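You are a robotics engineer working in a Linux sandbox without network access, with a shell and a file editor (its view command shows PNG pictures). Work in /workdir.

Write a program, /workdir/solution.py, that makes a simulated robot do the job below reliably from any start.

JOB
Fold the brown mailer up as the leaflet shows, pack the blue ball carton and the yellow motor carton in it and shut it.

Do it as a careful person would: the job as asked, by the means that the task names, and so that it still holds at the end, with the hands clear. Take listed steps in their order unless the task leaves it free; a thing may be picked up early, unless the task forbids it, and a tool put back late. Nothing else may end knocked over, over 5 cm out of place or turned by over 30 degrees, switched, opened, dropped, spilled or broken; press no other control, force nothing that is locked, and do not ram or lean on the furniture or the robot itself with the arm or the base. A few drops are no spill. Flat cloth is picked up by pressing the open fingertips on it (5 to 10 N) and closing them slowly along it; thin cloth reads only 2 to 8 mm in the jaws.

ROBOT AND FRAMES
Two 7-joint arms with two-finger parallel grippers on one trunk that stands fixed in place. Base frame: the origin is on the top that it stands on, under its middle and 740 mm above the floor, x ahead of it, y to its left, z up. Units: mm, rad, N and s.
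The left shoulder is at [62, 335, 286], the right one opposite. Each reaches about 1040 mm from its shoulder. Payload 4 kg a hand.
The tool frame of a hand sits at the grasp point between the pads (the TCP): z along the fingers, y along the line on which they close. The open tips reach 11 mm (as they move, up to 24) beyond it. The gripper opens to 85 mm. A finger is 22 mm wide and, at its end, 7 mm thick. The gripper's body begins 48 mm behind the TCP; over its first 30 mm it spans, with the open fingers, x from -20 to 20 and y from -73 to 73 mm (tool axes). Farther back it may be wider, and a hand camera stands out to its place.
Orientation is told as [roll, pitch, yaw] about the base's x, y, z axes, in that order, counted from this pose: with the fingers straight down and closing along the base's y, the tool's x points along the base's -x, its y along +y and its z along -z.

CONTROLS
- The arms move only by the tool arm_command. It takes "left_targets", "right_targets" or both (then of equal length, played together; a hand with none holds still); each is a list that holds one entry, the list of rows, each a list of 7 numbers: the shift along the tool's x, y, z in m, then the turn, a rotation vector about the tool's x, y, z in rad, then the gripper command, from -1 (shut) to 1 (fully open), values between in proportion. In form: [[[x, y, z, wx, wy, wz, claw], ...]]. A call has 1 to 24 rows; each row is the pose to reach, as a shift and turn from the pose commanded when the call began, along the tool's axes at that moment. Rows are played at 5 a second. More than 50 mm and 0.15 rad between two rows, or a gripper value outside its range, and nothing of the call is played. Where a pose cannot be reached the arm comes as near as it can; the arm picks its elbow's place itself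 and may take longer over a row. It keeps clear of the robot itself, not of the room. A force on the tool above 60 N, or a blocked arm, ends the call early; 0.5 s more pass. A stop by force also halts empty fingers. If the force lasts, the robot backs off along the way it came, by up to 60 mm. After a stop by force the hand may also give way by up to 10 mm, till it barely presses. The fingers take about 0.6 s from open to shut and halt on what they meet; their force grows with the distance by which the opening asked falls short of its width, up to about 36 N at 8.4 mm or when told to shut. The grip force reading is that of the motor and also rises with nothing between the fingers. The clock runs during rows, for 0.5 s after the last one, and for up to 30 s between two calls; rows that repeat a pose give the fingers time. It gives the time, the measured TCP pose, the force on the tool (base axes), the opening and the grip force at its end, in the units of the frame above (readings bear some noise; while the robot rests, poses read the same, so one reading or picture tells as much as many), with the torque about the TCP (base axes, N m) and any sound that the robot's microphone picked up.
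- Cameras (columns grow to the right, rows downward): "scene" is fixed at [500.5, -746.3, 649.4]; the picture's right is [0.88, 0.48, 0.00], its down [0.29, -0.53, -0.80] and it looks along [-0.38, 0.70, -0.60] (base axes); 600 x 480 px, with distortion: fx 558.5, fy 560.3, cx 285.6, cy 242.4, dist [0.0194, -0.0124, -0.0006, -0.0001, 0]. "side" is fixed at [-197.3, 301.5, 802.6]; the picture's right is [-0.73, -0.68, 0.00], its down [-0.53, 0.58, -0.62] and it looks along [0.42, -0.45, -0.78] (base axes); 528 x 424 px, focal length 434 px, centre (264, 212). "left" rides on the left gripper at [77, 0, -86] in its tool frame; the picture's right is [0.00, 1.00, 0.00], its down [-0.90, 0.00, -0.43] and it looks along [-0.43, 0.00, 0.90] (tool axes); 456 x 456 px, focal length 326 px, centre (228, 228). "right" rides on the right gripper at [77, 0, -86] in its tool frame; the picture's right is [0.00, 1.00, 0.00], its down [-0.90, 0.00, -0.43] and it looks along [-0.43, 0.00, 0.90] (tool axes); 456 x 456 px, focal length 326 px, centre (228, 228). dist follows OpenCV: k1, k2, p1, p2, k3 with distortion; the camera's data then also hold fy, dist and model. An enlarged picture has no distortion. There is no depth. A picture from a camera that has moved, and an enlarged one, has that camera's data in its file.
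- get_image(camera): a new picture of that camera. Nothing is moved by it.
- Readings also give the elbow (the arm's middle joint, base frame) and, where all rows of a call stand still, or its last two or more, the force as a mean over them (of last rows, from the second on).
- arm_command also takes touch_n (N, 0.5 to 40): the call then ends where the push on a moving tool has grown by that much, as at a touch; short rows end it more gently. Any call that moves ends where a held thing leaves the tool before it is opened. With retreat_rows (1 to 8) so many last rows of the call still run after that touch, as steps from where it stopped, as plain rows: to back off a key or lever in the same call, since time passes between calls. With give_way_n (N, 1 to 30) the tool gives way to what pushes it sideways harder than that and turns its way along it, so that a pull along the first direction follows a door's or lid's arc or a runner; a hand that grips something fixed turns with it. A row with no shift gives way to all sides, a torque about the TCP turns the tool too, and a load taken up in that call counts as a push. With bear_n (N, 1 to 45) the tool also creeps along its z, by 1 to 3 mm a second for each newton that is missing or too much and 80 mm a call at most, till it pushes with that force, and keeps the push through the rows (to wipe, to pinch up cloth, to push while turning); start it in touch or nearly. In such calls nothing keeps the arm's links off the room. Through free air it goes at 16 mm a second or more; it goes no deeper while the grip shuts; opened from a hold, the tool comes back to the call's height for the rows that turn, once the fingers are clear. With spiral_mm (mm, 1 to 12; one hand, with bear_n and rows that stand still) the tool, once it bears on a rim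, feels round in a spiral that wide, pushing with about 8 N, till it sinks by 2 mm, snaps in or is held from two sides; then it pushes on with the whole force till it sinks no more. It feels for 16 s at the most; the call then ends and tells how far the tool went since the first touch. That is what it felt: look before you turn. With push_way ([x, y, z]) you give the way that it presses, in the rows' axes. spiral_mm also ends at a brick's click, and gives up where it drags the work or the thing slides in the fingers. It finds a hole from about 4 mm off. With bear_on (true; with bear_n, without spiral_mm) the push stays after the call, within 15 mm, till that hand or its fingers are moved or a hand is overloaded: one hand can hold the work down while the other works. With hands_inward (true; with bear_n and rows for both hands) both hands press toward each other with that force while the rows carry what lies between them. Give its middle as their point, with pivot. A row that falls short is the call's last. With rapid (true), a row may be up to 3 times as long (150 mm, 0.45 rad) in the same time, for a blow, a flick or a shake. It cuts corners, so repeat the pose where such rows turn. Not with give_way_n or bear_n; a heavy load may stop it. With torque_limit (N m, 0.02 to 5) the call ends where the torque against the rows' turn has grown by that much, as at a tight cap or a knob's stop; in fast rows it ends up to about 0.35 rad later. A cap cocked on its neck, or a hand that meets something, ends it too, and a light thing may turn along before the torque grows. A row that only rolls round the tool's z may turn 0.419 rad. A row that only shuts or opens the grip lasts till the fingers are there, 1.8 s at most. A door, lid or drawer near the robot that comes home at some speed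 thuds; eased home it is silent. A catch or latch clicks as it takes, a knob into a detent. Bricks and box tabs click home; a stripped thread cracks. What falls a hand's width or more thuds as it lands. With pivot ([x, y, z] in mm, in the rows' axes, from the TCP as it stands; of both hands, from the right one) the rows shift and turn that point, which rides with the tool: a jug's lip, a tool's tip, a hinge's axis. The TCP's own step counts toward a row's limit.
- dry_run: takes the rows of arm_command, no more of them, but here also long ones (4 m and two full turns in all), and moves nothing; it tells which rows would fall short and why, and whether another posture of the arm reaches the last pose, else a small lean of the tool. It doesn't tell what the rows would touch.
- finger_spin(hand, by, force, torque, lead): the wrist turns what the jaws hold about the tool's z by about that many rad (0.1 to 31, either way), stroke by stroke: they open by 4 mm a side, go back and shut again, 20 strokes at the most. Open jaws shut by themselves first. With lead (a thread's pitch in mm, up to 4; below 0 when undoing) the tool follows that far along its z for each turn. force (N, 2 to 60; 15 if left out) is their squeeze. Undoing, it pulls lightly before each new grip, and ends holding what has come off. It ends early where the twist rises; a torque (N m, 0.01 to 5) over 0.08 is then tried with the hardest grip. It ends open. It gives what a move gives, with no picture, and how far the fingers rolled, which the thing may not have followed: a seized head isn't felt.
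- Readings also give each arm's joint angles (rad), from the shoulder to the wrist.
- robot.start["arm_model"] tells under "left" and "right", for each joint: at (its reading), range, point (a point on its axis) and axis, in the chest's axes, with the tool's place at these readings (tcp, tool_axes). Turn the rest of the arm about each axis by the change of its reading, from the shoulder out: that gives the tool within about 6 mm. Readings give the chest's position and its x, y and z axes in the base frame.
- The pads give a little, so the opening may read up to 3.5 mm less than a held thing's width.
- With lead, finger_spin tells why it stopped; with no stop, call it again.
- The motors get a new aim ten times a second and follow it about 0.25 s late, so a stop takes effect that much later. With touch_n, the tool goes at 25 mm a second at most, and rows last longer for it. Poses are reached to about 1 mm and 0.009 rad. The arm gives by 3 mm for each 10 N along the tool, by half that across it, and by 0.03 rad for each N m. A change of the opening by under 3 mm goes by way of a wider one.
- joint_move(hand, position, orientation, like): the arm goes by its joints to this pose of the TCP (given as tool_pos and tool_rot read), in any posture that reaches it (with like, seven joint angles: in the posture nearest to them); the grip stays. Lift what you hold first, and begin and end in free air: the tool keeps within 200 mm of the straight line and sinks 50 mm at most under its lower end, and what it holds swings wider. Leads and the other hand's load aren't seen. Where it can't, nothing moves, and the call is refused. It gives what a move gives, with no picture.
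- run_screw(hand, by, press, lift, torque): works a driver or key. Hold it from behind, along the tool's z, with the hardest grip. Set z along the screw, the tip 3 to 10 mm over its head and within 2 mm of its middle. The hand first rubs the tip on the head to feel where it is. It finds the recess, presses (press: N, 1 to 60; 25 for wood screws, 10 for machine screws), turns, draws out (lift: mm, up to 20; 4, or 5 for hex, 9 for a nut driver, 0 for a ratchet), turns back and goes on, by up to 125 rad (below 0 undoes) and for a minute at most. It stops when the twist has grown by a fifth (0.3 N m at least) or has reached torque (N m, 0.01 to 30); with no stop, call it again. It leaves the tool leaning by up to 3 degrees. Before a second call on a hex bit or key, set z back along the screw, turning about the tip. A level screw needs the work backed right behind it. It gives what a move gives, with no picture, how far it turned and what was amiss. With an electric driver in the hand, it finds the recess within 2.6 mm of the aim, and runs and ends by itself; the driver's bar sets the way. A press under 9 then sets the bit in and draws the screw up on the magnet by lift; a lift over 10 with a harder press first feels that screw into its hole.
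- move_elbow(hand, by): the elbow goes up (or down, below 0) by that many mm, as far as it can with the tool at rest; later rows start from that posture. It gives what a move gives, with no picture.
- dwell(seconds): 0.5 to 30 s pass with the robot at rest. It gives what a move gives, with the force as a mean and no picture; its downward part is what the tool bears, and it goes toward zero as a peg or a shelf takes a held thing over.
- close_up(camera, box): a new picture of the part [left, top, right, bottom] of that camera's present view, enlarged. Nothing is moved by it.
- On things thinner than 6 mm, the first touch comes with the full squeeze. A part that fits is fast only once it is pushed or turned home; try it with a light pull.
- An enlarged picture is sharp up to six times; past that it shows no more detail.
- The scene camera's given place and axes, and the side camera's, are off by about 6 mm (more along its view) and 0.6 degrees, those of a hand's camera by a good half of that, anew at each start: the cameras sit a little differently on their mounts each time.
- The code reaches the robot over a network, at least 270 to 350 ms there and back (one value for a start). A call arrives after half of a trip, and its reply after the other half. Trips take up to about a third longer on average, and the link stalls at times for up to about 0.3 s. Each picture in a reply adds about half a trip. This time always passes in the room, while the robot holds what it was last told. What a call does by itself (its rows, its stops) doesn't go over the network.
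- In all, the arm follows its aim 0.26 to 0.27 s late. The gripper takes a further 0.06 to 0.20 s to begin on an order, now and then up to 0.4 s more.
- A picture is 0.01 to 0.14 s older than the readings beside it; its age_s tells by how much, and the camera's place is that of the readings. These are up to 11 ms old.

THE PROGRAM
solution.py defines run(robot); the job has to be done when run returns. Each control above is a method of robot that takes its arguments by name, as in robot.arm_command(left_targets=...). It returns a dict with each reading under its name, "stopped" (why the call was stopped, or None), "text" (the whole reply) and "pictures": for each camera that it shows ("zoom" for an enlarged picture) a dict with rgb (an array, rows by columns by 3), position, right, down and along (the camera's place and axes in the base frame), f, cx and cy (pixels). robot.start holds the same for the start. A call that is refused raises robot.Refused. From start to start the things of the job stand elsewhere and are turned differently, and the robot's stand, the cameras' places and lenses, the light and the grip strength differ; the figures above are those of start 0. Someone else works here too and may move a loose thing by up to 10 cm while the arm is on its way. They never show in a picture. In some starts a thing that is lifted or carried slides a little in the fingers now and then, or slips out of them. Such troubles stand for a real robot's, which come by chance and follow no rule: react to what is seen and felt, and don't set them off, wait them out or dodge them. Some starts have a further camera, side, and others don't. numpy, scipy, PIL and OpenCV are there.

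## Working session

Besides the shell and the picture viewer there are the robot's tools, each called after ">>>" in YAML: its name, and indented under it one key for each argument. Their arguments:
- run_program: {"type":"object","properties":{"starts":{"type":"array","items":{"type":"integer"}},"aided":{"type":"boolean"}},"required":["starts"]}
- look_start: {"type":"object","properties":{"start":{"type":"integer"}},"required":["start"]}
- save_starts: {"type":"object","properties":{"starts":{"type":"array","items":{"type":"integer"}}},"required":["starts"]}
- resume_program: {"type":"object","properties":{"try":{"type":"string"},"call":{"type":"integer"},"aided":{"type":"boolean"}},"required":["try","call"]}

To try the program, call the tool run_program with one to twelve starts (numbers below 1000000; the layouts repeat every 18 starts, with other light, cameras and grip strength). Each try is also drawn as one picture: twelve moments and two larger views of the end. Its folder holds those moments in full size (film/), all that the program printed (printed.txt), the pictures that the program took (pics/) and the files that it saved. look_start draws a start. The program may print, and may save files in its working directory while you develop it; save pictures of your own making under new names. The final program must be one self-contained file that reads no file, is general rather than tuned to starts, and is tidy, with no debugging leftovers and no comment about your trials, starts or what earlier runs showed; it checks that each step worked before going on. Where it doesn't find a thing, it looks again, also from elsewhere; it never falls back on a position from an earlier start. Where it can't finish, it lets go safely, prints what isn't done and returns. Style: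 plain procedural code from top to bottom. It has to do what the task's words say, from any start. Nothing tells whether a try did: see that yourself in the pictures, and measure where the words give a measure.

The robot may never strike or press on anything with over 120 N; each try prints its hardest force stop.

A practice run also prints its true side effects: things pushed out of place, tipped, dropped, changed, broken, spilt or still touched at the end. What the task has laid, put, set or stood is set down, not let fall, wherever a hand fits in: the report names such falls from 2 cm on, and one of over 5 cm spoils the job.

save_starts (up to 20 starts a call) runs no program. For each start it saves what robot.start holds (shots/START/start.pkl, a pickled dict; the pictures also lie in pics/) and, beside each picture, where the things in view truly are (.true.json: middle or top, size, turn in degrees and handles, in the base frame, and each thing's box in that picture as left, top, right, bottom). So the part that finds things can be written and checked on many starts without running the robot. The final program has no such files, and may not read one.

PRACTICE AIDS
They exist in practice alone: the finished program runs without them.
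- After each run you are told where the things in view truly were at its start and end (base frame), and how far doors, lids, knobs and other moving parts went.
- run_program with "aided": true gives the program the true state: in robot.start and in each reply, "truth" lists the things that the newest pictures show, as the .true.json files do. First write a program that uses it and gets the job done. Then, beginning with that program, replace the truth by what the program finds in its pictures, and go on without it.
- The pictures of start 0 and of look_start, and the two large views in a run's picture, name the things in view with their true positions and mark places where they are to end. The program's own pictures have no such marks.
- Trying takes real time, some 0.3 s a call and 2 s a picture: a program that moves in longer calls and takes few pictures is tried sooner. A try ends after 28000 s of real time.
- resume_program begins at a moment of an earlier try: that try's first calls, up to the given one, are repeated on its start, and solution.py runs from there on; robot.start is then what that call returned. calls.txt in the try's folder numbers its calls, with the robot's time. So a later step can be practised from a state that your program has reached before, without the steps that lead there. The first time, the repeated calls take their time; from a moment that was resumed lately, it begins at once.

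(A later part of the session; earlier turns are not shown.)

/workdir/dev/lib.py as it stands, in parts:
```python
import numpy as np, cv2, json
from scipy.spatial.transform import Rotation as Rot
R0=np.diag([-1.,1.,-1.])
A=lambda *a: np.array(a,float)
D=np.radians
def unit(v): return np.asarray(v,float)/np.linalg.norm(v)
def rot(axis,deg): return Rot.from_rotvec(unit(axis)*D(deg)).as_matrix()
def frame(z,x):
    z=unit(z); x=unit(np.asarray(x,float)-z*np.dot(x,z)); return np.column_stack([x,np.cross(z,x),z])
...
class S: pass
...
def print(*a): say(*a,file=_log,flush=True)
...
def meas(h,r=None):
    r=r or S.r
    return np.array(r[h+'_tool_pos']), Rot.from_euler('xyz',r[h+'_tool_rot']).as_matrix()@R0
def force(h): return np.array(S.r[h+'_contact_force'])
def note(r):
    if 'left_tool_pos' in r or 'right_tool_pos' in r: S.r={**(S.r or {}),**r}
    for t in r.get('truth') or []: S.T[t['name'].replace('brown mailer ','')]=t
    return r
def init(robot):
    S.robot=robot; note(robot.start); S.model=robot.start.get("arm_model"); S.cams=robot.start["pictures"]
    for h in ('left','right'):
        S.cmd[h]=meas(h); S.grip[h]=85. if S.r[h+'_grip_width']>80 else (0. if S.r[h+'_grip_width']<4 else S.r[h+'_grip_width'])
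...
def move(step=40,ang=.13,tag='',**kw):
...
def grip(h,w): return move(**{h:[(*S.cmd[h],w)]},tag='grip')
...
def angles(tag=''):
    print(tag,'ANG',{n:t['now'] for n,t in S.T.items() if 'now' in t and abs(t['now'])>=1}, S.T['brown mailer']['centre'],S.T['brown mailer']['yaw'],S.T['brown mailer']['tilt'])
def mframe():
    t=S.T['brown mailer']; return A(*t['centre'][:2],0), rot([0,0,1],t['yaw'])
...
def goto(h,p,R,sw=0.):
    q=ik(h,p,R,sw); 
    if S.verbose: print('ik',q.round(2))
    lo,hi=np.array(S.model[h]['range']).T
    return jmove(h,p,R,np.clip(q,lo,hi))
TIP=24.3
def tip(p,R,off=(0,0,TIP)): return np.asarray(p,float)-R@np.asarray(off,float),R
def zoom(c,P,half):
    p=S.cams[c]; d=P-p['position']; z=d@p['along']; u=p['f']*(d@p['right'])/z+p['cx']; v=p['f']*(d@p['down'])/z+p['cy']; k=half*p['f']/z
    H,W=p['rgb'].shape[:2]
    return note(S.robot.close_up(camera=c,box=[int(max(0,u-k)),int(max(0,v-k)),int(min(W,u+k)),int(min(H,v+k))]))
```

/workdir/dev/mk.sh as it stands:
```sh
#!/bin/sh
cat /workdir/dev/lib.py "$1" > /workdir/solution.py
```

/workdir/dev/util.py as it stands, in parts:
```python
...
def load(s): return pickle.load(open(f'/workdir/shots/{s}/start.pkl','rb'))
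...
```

```bash
cd /workdir; cat > dev/e3.py <<'E'
def run(robot):
    init(robot)
    cam=S.cams['scene']; P=A(400,-260,250); d=unit(P-cam['position']); z=unit(A(0,0,-1)+d*d[2]); s=np.cross(z,d)
    for R,g in((frame(z,-d),0),(frame(z,-d),85),(frame(z,-s),0)):
        try:
            goto('right',P,R); grip('right',g)
            zoom('scene',P-z*80,135); zoom('scene',P,45); say(R.tolist())
        except robot.Refused as e: say(e)
    goto('right',A(400,-300,300),R0)
    goto('left',A(300,120,150),R0); grip('left',0)
    h='left'
    for ax,t in (([1,0,0],0),([1,0,0],10),([1,0,0],20),([1,0,0],30),([1,0,0],45),([1,0,0],-10),([0,1,0],10),([0,1,0],20),([0,1,0],45)):
        R=rot(ax,t)@R0
        P=A(300,70,0)
        move(left=[tip(P+A(0,0,25),R)]); move(left=[tip(P+A(0,0,-2),R)],touch_n=2,step=2)
        move(left=[S.cmd[h]]*3,bear_n=3,bear_on=True,push_way=list(R.T@A(0,0,-1)))
        p,Q=meas(h); say(ax,t,p,force(h),(p+Q[:,2]*24).round(2))
        move(left=[tip(P+A(0,0,25),R)])
E
dev/mk.sh dev/e3.py
```

```text
(no output)
```

>>> run_program:
  starts: [0]
  aided: true

```text
start 0: the program ran to its end; ended at 113 s after 51 calls; force stops 0; side effects: none; picture: runs/007_start0/film.png
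truly, at the start (base frame, mm): brown mailer middle [229.0, -193.0, 2.0], turned 63.0 degrees; blue ball carton middle [104.0, 119.0, 13.0], turned 3.0 degrees; brown mailer inside top [225.0, -191.0, 3.0], turned 63.0 degrees; yellow motor carton middle [94.0, 195.0, 14.0], turned 12.0 degrees; brown mailer front wall middle [304.0, -232.0, 2.0], turned to -0.0 degrees (shut 90.0, open 0.0); brown mailer left front ear middle [251.0, -332.0, 2.0], turned to -0.0 degrees (shut 90.0, open 0.0); brown mailer right front ear middle [355.0, -130.0, 2.0], turned to -0.0 degrees (shut 90.0, open 0.0); brown mailer right inner wall middle [316.0, -23.0, 2.0], turned to -0.0 degrees (shut 90.0, open 0.0); brown mailer left outer wall middle [172.0, -303.0, 2.0], turned to 0.0 degrees (shut 90.0, open 0.0); brown mailer right outer wall middle [286.0, -83.0, 2.0], turned to 0.0 degrees (shut 90.0, open 0.0); brown mailer right wall top middle [301.0, -53.0, 2.0], turned to -0.0 degrees (shut 90.0, open 0.0); brown mailer left wall top middle [157.0, -334.0, 2.0], turned to -0.0 degrees (shut 90.0, open 0.0); brown mailer back wall middle [154.0, -154.0, 2.0], turned to -0.0 degrees (shut 90.0, open 0.0); brown mailer left inner wall middle [142.0, -363.0, 2.0], turned to -0.0 degrees (shut 90.0, open 0.0); brown mailer left back ear middle [103.0, -256.0, 2.0], turned to 0.0 degrees (shut 90.0, open 0.0); brown mailer right back ear middle [207.0, -54.0, 2.0], turned to 0.0 degrees (shut 90.0, open 0.0)
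truly, at the end (base frame, mm): brown mailer middle [229.0, -193.0, 2.0], turned 63.0 degrees; blue ball carton middle [104.0, 119.0, 13.0], turned 3.0 degrees; brown mailer inside top [225.0, -191.0, 3.0], turned 63.0 degrees; yellow motor carton middle [94.0, 195.0, 14.0], turned 12.0 degrees; brown mailer right inner wall middle [316.0, -23.0, 2.0], turned to -0.0 degrees (shut 90.0, open 0.0); brown mailer right wall top middle [301.0, -53.0, 2.0], turned to -0.0 degrees (shut 90.0, open 0.0); brown mailer right outer wall middle [286.0, -83.0, 2.0], turned to 0.0 degrees (shut 90.0, open 0.0); brown mailer right back ear middle [207.0, -54.0, 2.0], turned to 0.0 degrees (shut 90.0, open 0.0); brown mailer right front ear middle [355.0, -130.0, 2.0], turned to -0.0 degrees (shut 90.0, open 0.0); brown mailer right lid wing middle [127.0, -24.0, 2.0], turned to 0.0 degrees (shut 90.0, open 0.0); order tray middle [99.0, 157.0, 5.0], turned 8.0 degrees; brown mailer back wall middle [154.0, -154.0, 2.0], turned to -0.0 degrees (shut 90.0, open 0.0); brown mailer lid middle [80.0, -117.0, 2.0], turned to -0.0 degrees (shut 90.0, open 0.0); brown mailer front wall middle [304.0, -232.0, 2.0], turned to -0.0 degrees (shut 90.0, open 0.0); brown mailer left front ear middle [251.0, -332.0, 2.0], turned to -0.0 degrees (shut 90.0, open 0.0); brown mailer tuck flap middle [10.0, -80.0, 2.0], turned to -0.0 degrees (shut 90.0, open 0.0)
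truly, parts that move: brown mailer front wall turns from 90 (shut) to 0 (open) degrees: -0 at the start, -0 to -0 on the way, -0 at the end; brown mailer left front ear turns from 90 (shut) to 0 (open) degrees: -0 at the start, -0 to -0 on the way, -0 at the end; brown mailer right front ear turns from 90 (shut) to 0 (open) degrees: -0 at the start, -0 to -0 on the way, -0 at the end; brown mailer right inner wall turns from 90 (shut) to 0 (open) degrees: -0 at the start, -0 to -0 on the way, -0 at the end; brown mailer left outer wall turns from 90 (shut) to 0 (open) degrees: 0 at the start, 0 to 0 on the way, 0 at the end; brown mailer right outer wall turns from 90 (shut) to 0 (open) degrees: 0 at the start, 0 to 0 on the way, 0 at the end; brown mailer right wall top turns from 90 (shut) to 0 (open) degrees: -0 at the start, -0 to -0 on the way, -0 at the end; brown mailer left wall top turns from 90 (shut) to 0 (open) degrees: -0 at the start, -0 to -0 on the way, -0 at the end
[[0.15770487878070302, -0.979305860111157, 0.1268432243389883], [-0.7631033089657301, -0.20238585017719776, -0.6137697512044776], [0.6267395879105749, 0.0, -0.7792287783094787]]
[[0.15770487878070302, -0.979305860111157, 0.1268432243389883], [-0.7631033089657301, -0.20238585017719776, -0.6137697512044776], [0.6267395879105749, 0.0, -0.7792287783094787]]
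[[-0.979305860111157, -0.157704878780703, 0.1268432243389883], [-0.20238585017719776, 0.7631033089657301, -0.6137697512044776], [-5.872250123020832e-19, -0.6267395879105749, -0.7792287783094787]]
[1, 0, 0] 0 [300.3  68.2  23.9] [-0.9  0.9  4.9] [ 3.0035e+02  6.8150e+01 -1.0000e-01]
[1, 0, 0] 10 [300.1  65.8  24.1] [-0.6  0.9  4.2] [300.09  69.88   0.45]
[1, 0, 0] 20 [300.5  62.7  23.8] [1.  2.3 5.2] [300.46  70.91   1.25]
[1, 0, 0] 30 [299.7  56.   22.8] [-0.5  1.3  5.3] [299.69  68.07   2.06]
[1, 0, 0] 45 [299.9  53.1  20.1] [-0.8  0.3  6.2] [299.82  70.08   3.14]
[1, 0, 0] -10 [299.   74.6  24.1] [-1.   0.8  2.6] [298.98  70.45   0.46]
[0, 1, 0] 10 [304.6  69.2  25.5] [ 0.4 -1.3  4.3] [300.59  69.06   1.84]
[0, 1, 0] 20 [308.4  70.6  26.3] [-0.2 -0.1  3.6] [300.15  70.74   3.76]
[0, 1, 0] 45 [317.5  70.2  24.5] [-0.3  0.6  4.8] [300.47  70.2    7.59]
```

```bash
cd /workdir; python3 -c "
import cv2,glob,numpy as np,json
fs=sorted(glob.glob('runs/007_start0/pics/*zoom*.png'))
for f in fs: print(f,cv2.imread(f).shape,json.load(open(f[:-3]+'json')))
ims=[cv2.resize(cv2.imread(f),(600,600)) for f in fs]
cv2.imwrite('/tmp/a.png',np.vstack([np.hstack(ims[0::2]),np.hstack(ims[1::2])]))
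"
```

```text
runs/007_start0/pics/004_zoom.png (479, 600, 3) {'position': [500.5, -746.3, 649.4], 'right': [0.8764, 0.4816, 0.0], 'down': [0.2901, -0.528, -0.7982], 'along': [-0.3844, 0.6995, -0.6024], 'f': 1105.4, 'cx': 15.1, 'cy': 321.5, 'age_s': 0.07}
runs/007_start0/pics/005_zoom.png (479, 600, 3) {'position': [500.5, -746.3, 649.4], 'right': [0.8764, 0.4816, 0.0], 'down': [0.2901, -0.528, -0.7982], 'along': [-0.3844, 0.6995, -0.6024], 'f': 3312.8, 'cx': -475.7, 'cy': 67.2, 'age_s': 0.075}
runs/007_start0/pics/009_zoom.png (479, 600, 3) {'position': [500.5, -746.3, 649.4], 'right': [0.8764, 0.4816, 0.0], 'down': [0.2901, -0.528, -0.7982], 'along': [-0.3844, 0.6995, -0.6024], 'f': 1105.4, 'cx': 15.1, 'cy': 321.5, 'age_s': 0.074}
runs/007_start0/pics/010_zoom.png (479, 600, 3) {'position': [500.5, -746.3, 649.4], 'right': [0.8764, 0.4816, 0.0], 'down': [0.2901, -0.528, -0.7982], 'along': [-0.3844, 0.6995, -0.6024], 'f': 3312.8, 'cx': -475.7, 'cy': 67.2, 'age_s': 0.065}
runs/007_start0/pics/014_zoom.png (479, 600, 3) {'position': [500.5, -746.3, 649.4], 'right': [0.8764, 0.4816, 0.0], 'down': [0.2901, -0.528, -0.7982], 'along': [-0.3844, 0.6995, -0.6024], 'f': 1105.4, 'cx': 15.1, 'cy': 321.5, 'age_s': 0.072}
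runs/007_start0/pics/015_zoom.png (479, 600, 3) {'position': [500.5, -746.3, 649.4], 'right': [0.8764, 0.4816, 0.0], 'down': [0.2901, -0.528, -0.7982], 'along': [-0.3844, 0.6995, -0.6024], 'f': 3312.8, 'cx': -475.7, 'cy': 67.2, 'age_s': 0.067}
```

View /tmp/a.png

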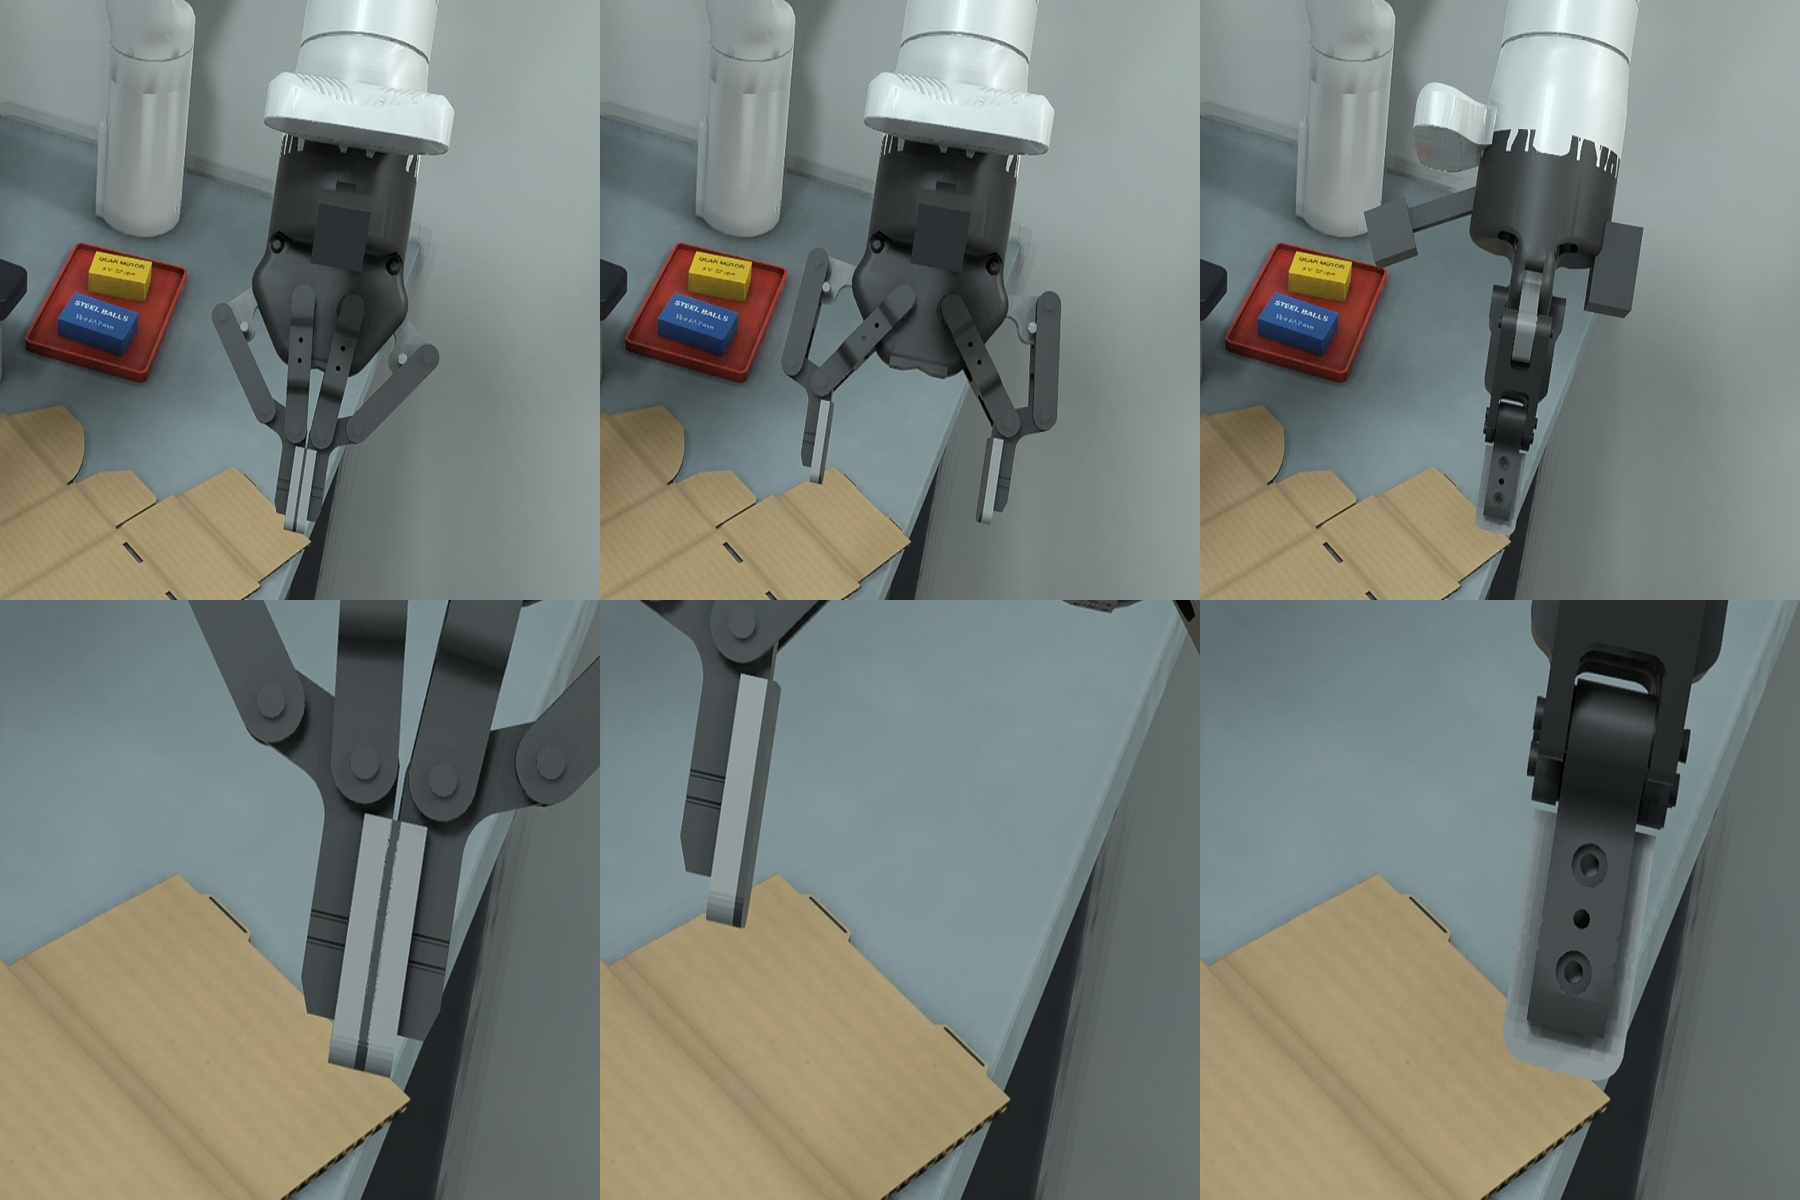

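```bash
cd /workdir; sed -i 's/^TIP=24.3/TIP=24.0/' dev/lib.py; sed -i "s/^    print(tag,'ANG'/    say(tag,'ANG'/" dev/lib.py
cat >> dev/lib.py <<'E'
def st(h,tag='',off=(0,0,TIP)):
    c,M=S.cM; p,R=meas(h); say(tag,h[0],(M.T@(p+R@np.asarray(off,float)-c)).round(1),(M.T@force(h)).round(1),S.r[h+'_grip_width'])
E
cat > dev/e2.py <<'E'
def run(robot):
    init(robot)
    c,M=S.cM=mframe(); U,V,Z=M.T
    W=lambda u,v,z: c+M@A(u,v,z)
    move(left=[(*S.cmd['left'],0)],right=[(A(380,-300,300),R0,0)])
    RR=frame(-Z,-U)
    goto('right',*tip(W(-60,-128,80),RR))
    RL=rot(V,20)@frame(-Z,U)     # holder leans toward +u, camera on the +u side
    goto('left',*tip(W(60,-30,100),RL))
    move(left=[tip(W(60,-30,12),RL)])
    move(left=[tip(W(60,-30,0),RL)],touch_n=2,step=2,tag='card')
    move(left=[S.cmd['left']]*2,bear_n=20,bear_on=True,push_way=list(RL.T@-Z),tag='bear')
    move(right=[tip(W(-60,-128,8),RR)])
    move(right=[tip(W(-60,-124,-0.2),RR)],step=3,tag='low'); st('right')
    for v in np.arange(-121,-115,1.):
        move(right=[tip(W(-60,v,-0.2),RR)]*3); st('right',v)
    p0=S.cmd['right'][0]
    zoom('scene',W(0,-50,30),200); angles()
    L=60.5
    arc=lambda th,dl: (p0+V*(L-(L-dl)*np.cos(D(th)))+Z*(L-dl)*np.sin(D(th)),RR)
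    for th,dl in((2,0),(5,0),(10,0),(20,0),(30,0),(45,2),(60,6),(75,10),(90,14)):
        move(right=[arc(th,dl)],step=3,tag=f'arc{th}'); st('right',th); angles('nopic')
        if th in(10,45,90): zoom('scene',W(0,-50,30),200); angles()
    move(right=[(S.cmd['right'][0]-V*60,RR)],step=6,tag='rel')
    zoom('scene',W(0,-50,30),200); angles()
    note(robot.dwell(seconds=10)); zoom('scene',W(0,-50,30),200); angles()
    move(right=[(S.cmd['right'][0]+V*85-Z*10,RR)],step=6,tag='over'); st('right')
    zoom('scene',W(0,-50,30),200); angles()
    move(right=[(S.cmd['right'][0]-V*85,RR)],step=6,tag='rel')
    zoom('scene',W(0,-50,30),200); angles()
E
dev/mk.sh dev/e2.py
```

```text
(no output)
```

>>> run_program:
  starts: [1]
  aided: true

```text
start 1: the program ran to its end; ended at 78 s after 35 calls; force stops 0; side effects: spares mailer is still touched; picture: runs/008_start1/film.png
truly, at the start (base frame, mm): brown mailer middle [246.0, -104.0, 2.0], turned 81.0 degrees; blue ball carton middle [267.0, 330.0, 13.0], turned 109.0 degrees; brown mailer inside top [242.0, -104.0, 3.0], turned 81.0 degrees; yellow motor carton middle [197.0, 299.0, 14.0], turned 119.0 degrees; brown mailer right front ear middle [345.0, -5.0, 2.0], turned to -0.0 degrees (shut 90.0, open 0.0); brown mailer front wall middle [329.0, -117.0, 2.0], turned to -0.0 degrees (shut 90.0, open 0.0); brown mailer right outer wall middle [265.0, 18.0, 2.0], turned to 0.0 degrees (shut 90.0, open 0.0); brown mailer right wall top middle [270.0, 52.0, 2.0], turned to -0.0 degrees (shut 90.0, open 0.0); brown mailer right inner wall middle [275.0, 85.0, 2.0], turned to -0.0 degrees (shut 90.0, open 0.0); brown mailer left front ear middle [311.0, -229.0, 2.0], turned to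 -0.0 degrees (shut 90.0, open 0.0); brown mailer right back ear middle [181.0, 21.0, 2.0], turned to 0.0 degrees (shut 90.0, open 0.0); brown mailer back wall middle [162.0, -91.0, 2.0], turned to -0.0 degrees (shut 90.0, open 0.0); brown mailer left outer wall middle [227.0, -227.0, 2.0], turned to 0.0 degrees (shut 90.0, open 0.0); order tray middle [232.0, 315.0, 5.0], turned 114.0 degrees; brown mailer left wall top middle [222.0, -260.0, 2.0], turned to -0.0 degrees (shut 90.0, open 0.0); brown mailer left back ear middle [146.0, -204.0, 2.0], turned to 0.0 degrees (shut 90.0, open 0.0)
truly, at the end (base frame, mm): brown mailer middle [244.0, -104.0, 2.0], turned 80.0 degrees; blue ball carton middle [267.0, 330.0, 13.0], turned 109.0 degrees; brown mailer inside top [240.0, -103.0, 3.0], turned 80.0 degrees; yellow motor carton middle [197.0, 299.0, 14.0], turned 119.0 degrees; brown mailer right outer wall middle [266.0, 18.0, 2.0], turned to 0.1 degrees (shut 90.0, open 0.0); brown mailer right front ear middle [346.0, -7.0, 2.0], turned to 0.0 degrees (shut 90.0, open 0.0); brown mailer front wall middle [327.0, -119.0, 2.0], turned to 0.6 degrees (shut 90.0, open 0.0); brown mailer left front ear middle [306.0, -231.0, 2.0], turned to 0.0 degrees (shut 90.0, open 0.0); brown mailer right wall top middle [272.0, 52.0, 2.0], turned to -0.0 degrees (shut 90.0, open 0.0); brown mailer right back ear middle [183.0, 23.0, 2.0], turned to 0.0 degrees (shut 90.0, open 0.0); brown mailer right inner wall middle [278.0, 84.0, 2.0], turned to -0.0 degrees (shut 90.0, open 0.0); brown mailer back wall middle [161.0, -89.0, 2.0], turned to -0.0 degrees (shut 90.0, open 0.0); brown mailer left outer wall middle [222.0, -226.0, 2.0], turned to -0.0 degrees (shut 90.0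, open 0.0); brown mailer left wall top middle [216.0, -259.0, 2.0], turned to -0.0 degrees (shut 90.0, open 0.0); brown mailer left inner wall middle [210.0, -292.0, 2.0], turned to -0.0 degrees (shut 90.0, open 0.0); brown mailer right lid wing middle [98.0, 29.0, 2.0], turned to 0.0 degrees (shut 90.0, open 0.0)
truly, parts that move: brown mailer right front ear turns from 90 (shut) to 0 (open) degrees: -0 at the start, -0 to -0 on the way, 0 at the end; brown mailer front wall turns from 90 (shut) to 0 (open) degrees: -0 at the start, -0 to 3.9 on the way, 0.6 at the end; brown mailer right outer wall turns from 90 (shut) to 0 (open) degrees: 0 at the start, 0 to 0.1 on the way, 0.1 at the end; brown mailer right wall top turns from 90 (shut) to 0 (open) degrees: -0 at the start, -0 to -0 on the way, -0 at the end; brown mailer right inner wall turns from 90 (shut) to 0 (open) degrees: -0 at the start, -0 to -0 on the way, -0 at the end; brown mailer left front ear turns from 90 (shut) to 0 (open) degrees: -0 at the start, -0 to -0 on the way, 0 at the end; brown mailer right back ear turns from 90 (shut) to 0 (open) degrees: 0 at the start, 0 to 0 on the way, 0 at the end; brown mailer back wall turns from 90 (shut) to 0 (open) degrees: -0 at the start, -0 to -0 on the way, -0 at the end
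 r [ -59.7 -124.7    0. ] [-0.4 -0.2 -0.4] 0.1
-121.0 r [ -59.8 -121.4    0.4] [-0.2  0.5  0.7] 0.1
-120.0 r [ -59.9 -120.8    0.3] [-0.1 -2.1 -0.4] 0.1
-119.0 r [-5.990e+01 -1.206e+02  1.000e-01] [-1.2 -4.   1.5] 0.1
-118.0 r [-6.000e+01 -1.197e+02 -1.000e-01] [-1.5 -4.5  1.4] 0.1
-117.0 r [-6.020e+01 -1.188e+02 -1.000e-01] [-3.  -3.8  1.8] 0.1
-116.0 r [ -60.8 -117.3    0.3] [-1.5 -5.1  0.5] 0.1
 ANG {} [244.0, -103.0, 2.0] 80.0 0
2 r [ -60.9 -117.2    1.4] [-2.  -2.6 -1.1] 0.1
nopic ANG {'front wall': 1.1} [244.0, -103.0, 2.0] 80.0 0
5 r [ -60.6 -116.9    4.7] [-1.9 -3.1 -1.1] 0.1
nopic ANG {'front wall': 3.9} [244.0, -103.0, 2.0] 80.0 0
10 r [ -59.6 -115.2    9.9] [ 0.6 -0.   1.3] 0.1
nopic ANG {} [244.0, -103.0, 2.0] 80.0 0
 ANG {} [244.0, -103.0, 2.0] 80.0 0
20 r [ -59.8 -113.1   21.1] [0.1 0.1 0. ] 0.1
nopic ANG {} [244.0, -103.0, 2.0] 80.0 0
30 r [ -60.2 -108.1   30.4] [-0.7 -0.8  0.1] 0.1
nopic ANG {} [244.0, -103.0, 2.0] 80.0 0
45 r [-59.9 -97.8  41.3] [0.  0.4 0.1] 0.1
nopic ANG {} [244.0, -103.0, 2.0] 80.0 0
 ANG {} [244.0, -103.0, 2.0] 80.0 0
60 r [-59.6 -83.1  47.1] [-0.3  0.1  1. ] 0.1
nopic ANG {} [244.0, -103.0, 2.0] 80.0 0
75 r [-59.3 -69.3  48.9] [ 0.1 -0.5 -0.1] 0.1
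nopic ANG {} [244.0, -103.0, 2.0] 80.0 0
90 r [-60.4 -55.8  46.6] [-0.  -0.5  0.2] 0.1
nopic ANG {} [244.0, -103.0, 2.0] 80.0 0
 ANG {} [244.0, -103.0, 2.0] 80.0 0
 ANG {} [244.0, -104.0, 2.0] 80.0 0
 ANG {} [244.0, -104.0, 2.0] 80.0 0
 r [-60.  -30.5  36.7] [0.5 0.1 0.3] 0.1
 ANG {} [244.0, -104.0, 2.0] 80.0 0
 ANG {} [244.0, -104.0, 2.0] 80.0 0
```

```bash
cd /workdir; sed -i 's/^import numpy as np, cv2, json/import numpy as np, cv2, json\nnp.set_printoptions(suppress=True,precision=2,linewidth=200)/' dev/lib.py
cat > dev/e2.py <<'E'
def run(robot):
    init(robot)
    c,M=S.cM=mframe(); U,V,Z=M.T
    W=lambda u,v,z: c+M@A(u,v,z)
    move(left=[(*S.cmd['left'],80)],right=[(A(380,-300,300),R0,0)])
    RR=frame(-Z,-U)
    goto('right',*tip(W(-30,-128,80),RR))
    RL=rot(U,-15)@frame(-Z,V)     # holder leans toward +v
    o=(0,0,13)
    goto('left',*tip(W(0,15,100),RL,o))
    move(left=[tip(W(0,15,12),RL,o)])
    move(left=[tip(W(0,15,0),RL,o)],touch_n=2,step=2,tag='card'); st('left')
    move(left=[S.cmd['left']]*2,bear_n=25,bear_on=True,push_way=list(RL.T@-Z),tag='bear'); st('left')
    move(right=[tip(W(-30,-128,8),RR)])
    move(right=[tip(W(-30,-124,0),RR)],step=3,tag='low'); st('right')
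    move(right=[tip(W(-30,-118.5,0),RR)],step=2); st('right')
    zoom('scene',W(0,-50,30),200); angles()
    move(right=[(S.cmd['right'][0]+Z*k,RR) for k in (0,1,2,4,6,9,12,15,18,21)],bear_n=6,push_way=list(RR.T@V)); st('right','lift'); angles()
    L=60.5
    arc=lambda th,dl: tip(W(-30,-54-4.9-(L-dl)*np.cos(D(th)),(L-dl)*np.sin(D(th))),RR)
    for th,dl in((30,1),(45,3),(60,6),(75,10),(90,14)):
        move(right=[arc(th,dl)],step=3,tag=f'arc{th}'); st('right',th); angles()
    zoom('scene',W(0,-50,30),200)
    move(right=[(S.cmd['right'][0]-V*50,RR)],step=6,tag='rel'); angles('rel')
    note(robot.dwell(seconds=10)); angles('10s'); zoom('scene',W(0,-50,30),200)
    for dv in (70,85):
        move(right=[(S.cmd['right'][0]+V*dv-Z*10,RR)],step=6,tag='over'); st('right'); angles('over')
        move(right=[(S.cmd['right'][0]-V*dv+Z*10,RR)],step=6,tag='rel'); angles('rel')
    zoom('scene',W(0,-50,30),200)
E
dev/mk.sh dev/e2.py
```

```text
(no output)
```

>>> run_program:
  starts: [1]
  aided: true

```text
start 1: the program ran to its end; ended at 81 s after 25 calls; force stops 1, the hardest at 60 N; side effects: spares mailer is still touched; picture: runs/009_start1/film.png
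truly, at the start (base frame, mm): brown mailer middle [246.0, -104.0, 2.0], turned 81.0 degrees; blue ball carton middle [267.0, 330.0, 13.0], turned 109.0 degrees; brown mailer inside top [242.0, -104.0, 3.0], turned 81.0 degrees; yellow motor carton middle [197.0, 299.0, 14.0], turned 119.0 degrees; brown mailer right front ear middle [345.0, -5.0, 2.0], turned to -0.0 degrees (shut 90.0, open 0.0); brown mailer front wall middle [329.0, -117.0, 2.0], turned to -0.0 degrees (shut 90.0, open 0.0); brown mailer right outer wall middle [265.0, 18.0, 2.0], turned to 0.0 degrees (shut 90.0, open 0.0); brown mailer right wall top middle [270.0, 52.0, 2.0], turned to -0.0 degrees (shut 90.0, open 0.0); brown mailer right inner wall middle [275.0, 85.0, 2.0], turned to -0.0 degrees (shut 90.0, open 0.0); brown mailer left front ear middle [311.0, -229.0, 2.0], turned to -0.0 degrees (shut 90.0, open 0.0); brown mailer right back ear middle [181.0, 21.0, 2.0], turned to 0.0 degrees (shut 90.0, open 0.0); brown mailer back wall middle [162.0, -91.0, 2.0], turned to -0.0 degrees (shut 90.0, open 0.0); brown mailer left outer wall middle [227.0, -227.0, 2.0], turned to 0.0 degrees (shut 90.0, open 0.0); order tray middle [232.0, 315.0, 5.0], turned 114.0 degrees; brown mailer left wall top middle [222.0, -260.0, 2.0], turned to -0.0 degrees (shut 90.0, open 0.0); brown mailer left back ear middle [146.0, -204.0, 2.0], turned to 0.0 degrees (shut 90.0, open 0.0)
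truly, at the end (base frame, mm): brown mailer middle [244.0, -106.0, 2.0], turned 81.0 degrees; blue ball carton middle [267.0, 330.0, 13.0], turned 109.0 degrees; brown mailer inside top [240.0, -106.0, 3.0], turned 81.0 degrees; yellow motor carton middle [197.0, 299.0, 14.0], turned 119.0 degrees; brown mailer back wall middle [160.0, -93.0, 2.0], turned to 0.0 degrees (shut 90.0, open 0.0); brown mailer front wall middle [327.0, -120.0, 2.0], turned to 0.2 degrees (shut 90.0, open 0.0); brown mailer left front ear middle [308.0, -232.0, 2.0], turned to 0.2 degrees (shut 90.0, open 0.0); brown mailer right outer wall middle [263.0, 16.0, 2.0], turned to 0.3 degrees (shut 90.0, open 0.0); brown mailer left outer wall middle [224.0, -229.0, 2.0], turned to 0.2 degrees (shut 90.0, open 0.0); brown mailer right back ear middle [180.0, 19.0, 2.0], turned to 0.1 degrees (shut 90.0, open 0.0); brown mailer left back ear middle [144.0, -205.0, 2.0], turned to 0.3 degrees (shut 90.0, open 0.0); brown mailer right front ear middle [344.0, -7.0, 2.0], turned to 0.1 degrees (shut 90.0, open 0.0); brown mailer lid middle [78.0, -80.0, 2.0], turned to -0.0 degrees (shut 90.0, open 0.0); brown mailer right wall top middle [269.0, 50.0, 2.0], turned to -0.0 degrees (shut 90.0, open 0.0); brown mailer left wall top middle [219.0, -262.0, 2.0], turned to -0.0 degrees (shut 90.0, open 0.0); brown mailer right lid wing middle [95.0, 24.0, 2.0], turned to 0.0 degrees (shut 90.0, open 0.0)
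truly, parts that move: brown mailer right front ear turns from 90 (shut) to 0 (open) degrees: -0 at the start, -0 to 0.1 on the way, 0.1 at the end; brown mailer front wall turns from 90 (shut) to 0 (open) degrees: -0 at the start, -0 to 0.2 on the way, 0.2 at the end; brown mailer right outer wall turns from 90 (shut) to 0 (open) degrees: 0 at the start, 0 to 0.3 on the way, 0.3 at the end; brown mailer right wall top turns from 90 (shut) to 0 (open) degrees: -0 at the start, -0 to -0 on the way, -0 at the end; brown mailer right inner wall turns from 90 (shut) to 0 (open) degrees: -0 at the start, -0 to -0 on the way, -0 at the end; brown mailer left front ear turns from 90 (shut) to 0 (open) degrees: -0 at the start, -0 to 0.2 on the way, 0.2 at the end; brown mailer right back ear turns from 90 (shut) to 0 (open) degrees: 0 at the start, 0 to 0.1 on the way, 0.1 at the end; brown mailer back wall turns from 90 (shut) to 0 (open) degrees: -0 at the start, -0 to -0 on the way, 0 at the end
 l [-0.3 12.7 -5.1] [1.  0.6 1.1] 80.4
 l [-1.1 12.4 -6.4] [ 3.2  0.8 21.3] 82.4
 r [ -30.  -123.5    0.6] [-0.3  0.4 -0.3] 0.1
 r [ -29.8 -119.3    2.2] [-0.3 -2.5  3. ] 0.1
 ANG {} [246.0, -104.0, 2.0] 81.0 0
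lift r [-30.2 -98.7  21.7] [-0.2 -0.1  0.5] 0.1
 ANG {} [246.0, -104.0, 2.0] 81.0 0
30 r [ -30.  -109.7   30.6] [ 0.1 -0.6 -0.4] 0.1
 ANG {} [246.0, -104.0, 2.0] 81.0 0
45 r [-29.5 -99.1  41. ] [0.6 1.1 0. ] 0.1
 ANG {} [246.0, -104.0, 2.0] 81.0 0
60 r [-30.1 -85.8  47.4] [ 0.1  0.3 -0.6] 0.1
 ANG {} [246.0, -104.0, 2.0] 81.0 0
75 r [-29.4 -71.2  49. ] [ 0.2  1.4 -0.3] 0.1
 ANG {} [246.0, -104.0, 2.0] 81.0 0
90 r [-30.2 -61.3  48.6] [-1.5 -8.4  1. ] 0.1
 ANG {} [246.0, -104.0, 2.0] 81.0 0
rel ANG {} [246.0, -104.0, 2.0] 81.0 0
10s ANG {} [246.0, -104.0, 2.0] 81.0 0
 r [-29.3 -41.1  38. ] [-2.1 -7.4  1. ] 0.1
over ANG {} [246.0, -104.0, 2.0] 81.0 0
rel ANG {} [246.0, -105.0, 2.0] 81.0 0
 r [-28.  -35.1  40. ] [-0.3 -0.7  0. ] 0.1
over ANG {} [244.0, -106.0, 2.0] 81.0 0
rel ANG {} [244.0, -106.0, 2.0] 81.0 0
```

```bash
cd /workdir; cat > dev/e2.py <<'E'
def run(robot):
    init(robot)
    c,M=S.cM=mframe(); U,V,Z=M.T
    W=lambda u,v,z: c+M@A(u,v,z)
    move(left=[(*S.cmd['left'],80)],right=[(A(380,-300,300),R0,0)])
    RR=frame(-Z,-V)
    goto('right',*tip(W(-30,-138,80),RR))
    RL=rot(U,-25)@frame(-Z,V)     # holder leans toward +v
    o=(0,0,13)
    goto('left',*tip(W(0,30,100),RL,o))
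    move(left=[tip(W(0,30,15),RL,o)])
    move(left=[tip(W(0,30,0),RL,o)],touch_n=2,step=2,tag='card'); st('left',off=o)
    move(left=[S.cmd['left']]*2,bear_n=25,bear_on=True,push_way=list(RL.T@-Z),tag='bear'); st('left',off=o)
    move(right=[tip(W(-30,-135,8),RR)])
    move(right=[tip(W(-30,-130,0),RR)],step=3,tag='low'); st('right')
    move(right=[tip(W(-30,-124.5,0),RR)],step=2); st('right')
    zoom('scene',W(0,-50,30),200); angles()
    move(right=[(S.cmd['right'][0]+Z*k,RR) for k in (0,1,2,4,6,9,12,15,18,21)],bear_n=6,push_way=list(RR.T@V)); st('right','lift'); angles()
    L=60.5
    arc=lambda th,dl: tip(W(-30,-54-11-(L-dl)*np.cos(D(th)),(L-dl)*np.sin(D(th))),RR)
    for th,dl in((30,1),(45,3),(60,6)):
        move(right=[arc(th,dl)],step=3,tag=f'arc{th}'); st('right',th); angles()
    RT=rot(U,35)@RR
    e=(-11,0,24)
    for th in(60,75,90,105,120,135):
        move(right=[tip(W(-30,-54-48*np.cos(D(th)),48*np.sin(D(th))+1.5),RT,e)],step=5); st('right',th,e); angles('at')
        if th==90: zoom('scene',W(0,-50,30),200)
        move(right=[tip(W(-30,-54-52*np.cos(D(30)),52*np.sin(D(30))+1.5),RT,e)],step=8); angles('rel')
    note(robot.dwell(seconds=10)); angles('10s'); note(robot.dwell(seconds=30)); angles('40s'); zoom('scene',W(0,-50,30),200)
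E
dev/mk.sh dev/e2.py
```

```text
(no output)
```

>>> run_program:
  starts: [1]
  aided: true

```text
start 1: the program ran to its end; ended at 120 s after 30 calls; force stops 0; side effects: spares mailer is still touched; picture: runs/010_start1/film.png
truly, at the start (base frame, mm): brown mailer middle [246.0, -104.0, 2.0], turned 81.0 degrees; blue ball carton middle [267.0, 330.0, 13.0], turned 109.0 degrees; brown mailer inside top [242.0, -104.0, 3.0], turned 81.0 degrees; yellow motor carton middle [197.0, 299.0, 14.0], turned 119.0 degrees; brown mailer right front ear middle [345.0, -5.0, 2.0], turned to -0.0 degrees (shut 90.0, open 0.0); brown mailer front wall middle [329.0, -117.0, 2.0], turned to -0.0 degrees (shut 90.0, open 0.0); brown mailer right outer wall middle [265.0, 18.0, 2.0], turned to 0.0 degrees (shut 90.0, open 0.0); brown mailer right wall top middle [270.0, 52.0, 2.0], turned to -0.0 degrees (shut 90.0, open 0.0); brown mailer right inner wall middle [275.0, 85.0, 2.0], turned to -0.0 degrees (shut 90.0, open 0.0); brown mailer left front ear middle [311.0, -229.0, 2.0], turned to -0.0 degrees (shut 90.0, open 0.0); brown mailer right back ear middle [181.0, 21.0, 2.0], turned to 0.0 degrees (shut 90.0, open 0.0); brown mailer back wall middle [162.0, -91.0, 2.0], turned to -0.0 degrees (shut 90.0, open 0.0); brown mailer left outer wall middle [227.0, -227.0, 2.0], turned to 0.0 degrees (shut 90.0, open 0.0); order tray middle [232.0, 315.0, 5.0], turned 114.0 degrees; brown mailer left wall top middle [222.0, -260.0, 2.0], turned to -0.0 degrees (shut 90.0, open 0.0); brown mailer left back ear middle [146.0, -204.0, 2.0], turned to 0.0 degrees (shut 90.0, open 0.0)
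truly, at the end (base frame, mm): brown mailer middle [246.0, -105.0, 2.0], turned 81.0 degrees; blue ball carton middle [267.0, 330.0, 13.0], turned 109.0 degrees; brown mailer inside top [242.0, -104.0, 3.0], turned 81.0 degrees; yellow motor carton middle [197.0, 299.0, 14.0], turned 119.0 degrees; brown mailer back wall middle [162.0, -92.0, 2.0], turned to 0.0 degrees (shut 90.0, open 0.0); brown mailer front wall middle [329.0, -117.0, 2.0], turned to -0.0 degrees (shut 90.0, open 0.0); brown mailer left front ear middle [311.0, -230.0, 2.0], turned to -0.0 degrees (shut 90.0, open 0.0); brown mailer left back ear middle [146.0, -204.0, 2.0], turned to 0.0 degrees (shut 90.0, open 0.0); brown mailer right back ear middle [181.0, 21.0, 2.0], turned to 0.0 degrees (shut 90.0, open 0.0); brown mailer left outer wall middle [227.0, -227.0, 2.0], turned to 0.0 degrees (shut 90.0, open 0.0); brown mailer right outer wall middle [265.0, 18.0, 2.0], turned to 0.0 degrees (shut 90.0, open 0.0); brown mailer lid middle [80.0, -79.0, 2.0], turned to -0.0 degrees (shut 90.0, open 0.0); brown mailer right front ear middle [345.0, -5.0, 2.0], turned to 0.0 degrees (shut 90.0, open 0.0); brown mailer left wall top middle [222.0, -261.0, 2.0], turned to -0.0 degrees (shut 90.0, open 0.0); brown mailer right wall top middle [270.0, 51.0, 2.0], turned to -0.0 degrees (shut 90.0, open 0.0); brown mailer left lid wing middle [64.0, -182.0, 2.0], turned to -0.0 degrees (shut 90.0, open 0.0)
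truly, parts that move: brown mailer right front ear turns from 90 (shut) to 0 (open) degrees: -0 at the start, -0 to -0 on the way, 0 at the end; brown mailer front wall turns from 90 (shut) to 0 (open) degrees: -0 at the start, -0 to -0 on the way, -0 at the end; brown mailer right outer wall turns from 90 (shut) to 0 (open) degrees: 0 at the start, 0 to 0 on the way, 0 at the end; brown mailer right wall top turns from 90 (shut) to 0 (open) degrees: -0 at the start, -0 to -0 on the way, -0 at the end; brown mailer right inner wall turns from 90 (shut) to 0 (open) degrees: -0 at the start, -0 to -0 on the way, -0 at the end; brown mailer left front ear turns from 90 (shut) to 0 (open) degrees: -0 at the start, -0 to -0 on the way, -0 at the end; brown mailer right back ear turns from 90 (shut) to 0 (open) degrees: 0 at the start, 0 to 0 on the way, 0 at the end; brown mailer back wall turns from 90 (shut) to 0 (open) degrees: -0 at the start, -0 to -0 on the way, 0 at the end
 l [ 0.6 30.1  7.4] [0.  0.5 0.4] 80.4
 l [-0.1 29.6  6.1] [ 3.3  0.6 23.3] 82.0
 r [ -30.2 -130.4    0.1] [-0.4  0.2 -0.4] 0.1
 r [ -29.8 -125.7    1.2] [-0.7 -3.3  0.4] 0.1
 ANG {} [246.0, -104.0, 2.0] 81.0 0
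lift r [ -29.5 -116.9   21.8] [-0.2 -0.1  0.5] 0.1
 ANG {} [246.0, -104.0, 2.0] 81.0 0
30 r [ -30.3 -115.7   30.3] [ 0.1 -0.6 -0.4] 0.1
 ANG {} [246.0, -104.0, 2.0] 81.0 0
45 r [ -30.2 -105.7   40.4] [-1.1  0.2  0.6] 0.1
 ANG {} [246.0, -104.0, 2.0] 81.0 0
60 r [-30.5 -91.8  47.2] [-0.5 -0.2  0.3] 0.1
 ANG {} [246.0, -104.0, 2.0] 81.0 0
60 r [-30.  -77.4  43.1] [ 0.8  0.2 -0.1] 0.1
at ANG {} [246.0, -104.0, 2.0] 81.0 0
rel ANG {} [246.0, -104.0, 2.0] 81.0 0
75 r [-29.9 -65.9  47. ] [-0.6  0.1 -0.7] 0.1
at ANG {} [246.0, -104.0, 2.0] 81.0 0
rel ANG {} [246.0, -104.0, 2.0] 81.0 0
90 r [-30.4 -53.5  49.6] [ 1.5 -0.6  0.2] 0.1
at ANG {} [246.0, -104.0, 2.0] 81.0 0
rel ANG {} [246.0, -104.0, 2.0] 81.0 0
105 r [-31.1 -41.   48.6] [-0.   0.2  0.2] 0.1
at ANG {} [246.0, -104.0, 2.0] 81.0 0
rel ANG {} [246.0, -104.0, 2.0] 81.0 0
120 r [-29.9 -29.3  43.3] [-0.   0.3 -0.4] 0.1
at ANG {} [246.0, -104.0, 2.0] 81.0 0
rel ANG {} [246.0, -104.0, 2.0] 81.0 0
135 r [-30.6 -18.9  35.5] [0.2 0.4 0.1] 0.1
at ANG {} [246.0, -104.0, 2.0] 81.0 0
rel ANG {} [246.0, -104.0, 2.0] 81.0 0
10s ANG {} [246.0, -104.0, 2.0] 81.0 0
40s ANG {} [246.0, -105.0, 2.0] 81.0 0
```

```bash
cd /workdir; cat >> dev/lib.py <<'E'
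def ang(n): return S.T[n]['now']
E
cat > dev/e2.py <<'E'
def run(robot):
    init(robot)
    c,M=S.cM=mframe(); U,V,Z=M.T
    W=lambda u,v,z: c+M@A(u,v,z)
    move(left=[(*S.cmd['left'],80)],right=[(A(380,-300,300),R0,0)])
    RR=frame(-Z,-V)
    goto('right',*tip(W(-30,-138,80),RR))
    RL=rot(U,-25)@frame(-Z,V)     # holder leans toward +v
    o=(0,0,13)
    goto('left',*tip(W(0,30,100),RL,o))
    move(left=[tip(W(0,30,15),RL,o)])
    move(left=[tip(W(0,30,0),RL,o)],touch_n=2,step=2,tag='card')
    move(left=[S.cmd['left']]*2,bear_n=30,bear_on=True,push_way=list(RL.T@-Z),tag='bear')
    move(right=[tip(W(-30,-135,8),RR)])
    move(right=[tip(W(-30,-130,-.5),RR)],step=3,tag='low'); st('right')
    move(right=[tip(W(-30,-123.5,-.5),RR)],step=2); st('right')
    zoom('scene',W(0,-50,30),200); angles()
    L=60.5
    arc=lambda th,dl: tip(W(-30,-54-11-(L-dl)*np.cos(D(th)),(L-dl)*np.sin(D(th))),RR)
    for th,dl in((0,2.5),(1,2.5),(2,2.5),(4,2.5),(6,2.5),(9,2.5),(12,2.5),(16,2.5),(22,2.5),(30,3),(45,4),(60,6)):
        move(right=[arc(th,dl)]*4,step=3,tag=f'arc{th}'); st('right',f'{th} {ang("front wall")}')
    angles()
    if ang('front wall')<30: return
    RT=rot(U,35)@RR
    e=(-11,0,24)
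    for th in(60,75,90,105,120,135):
        move(right=[tip(W(-30,-54-48*np.cos(D(th)),48*np.sin(D(th))+1.5),RT,e)]*4,step=5); st('right',f'{th} {ang("front wall")}',e)
        if th==90: zoom('scene',W(0,-50,30),200)
        move(right=[tip(W(-30,-54-52*np.cos(D(30)),52*np.sin(D(30))+1.5),RT,e)],step=8); angles('rel')
    note(robot.dwell(seconds=10)); angles('10s'); note(robot.dwell(seconds=30)); angles('40s'); zoom('scene',W(0,-50,30),200)
E
dev/mk.sh dev/e2.py
```

```text
(no output)
```

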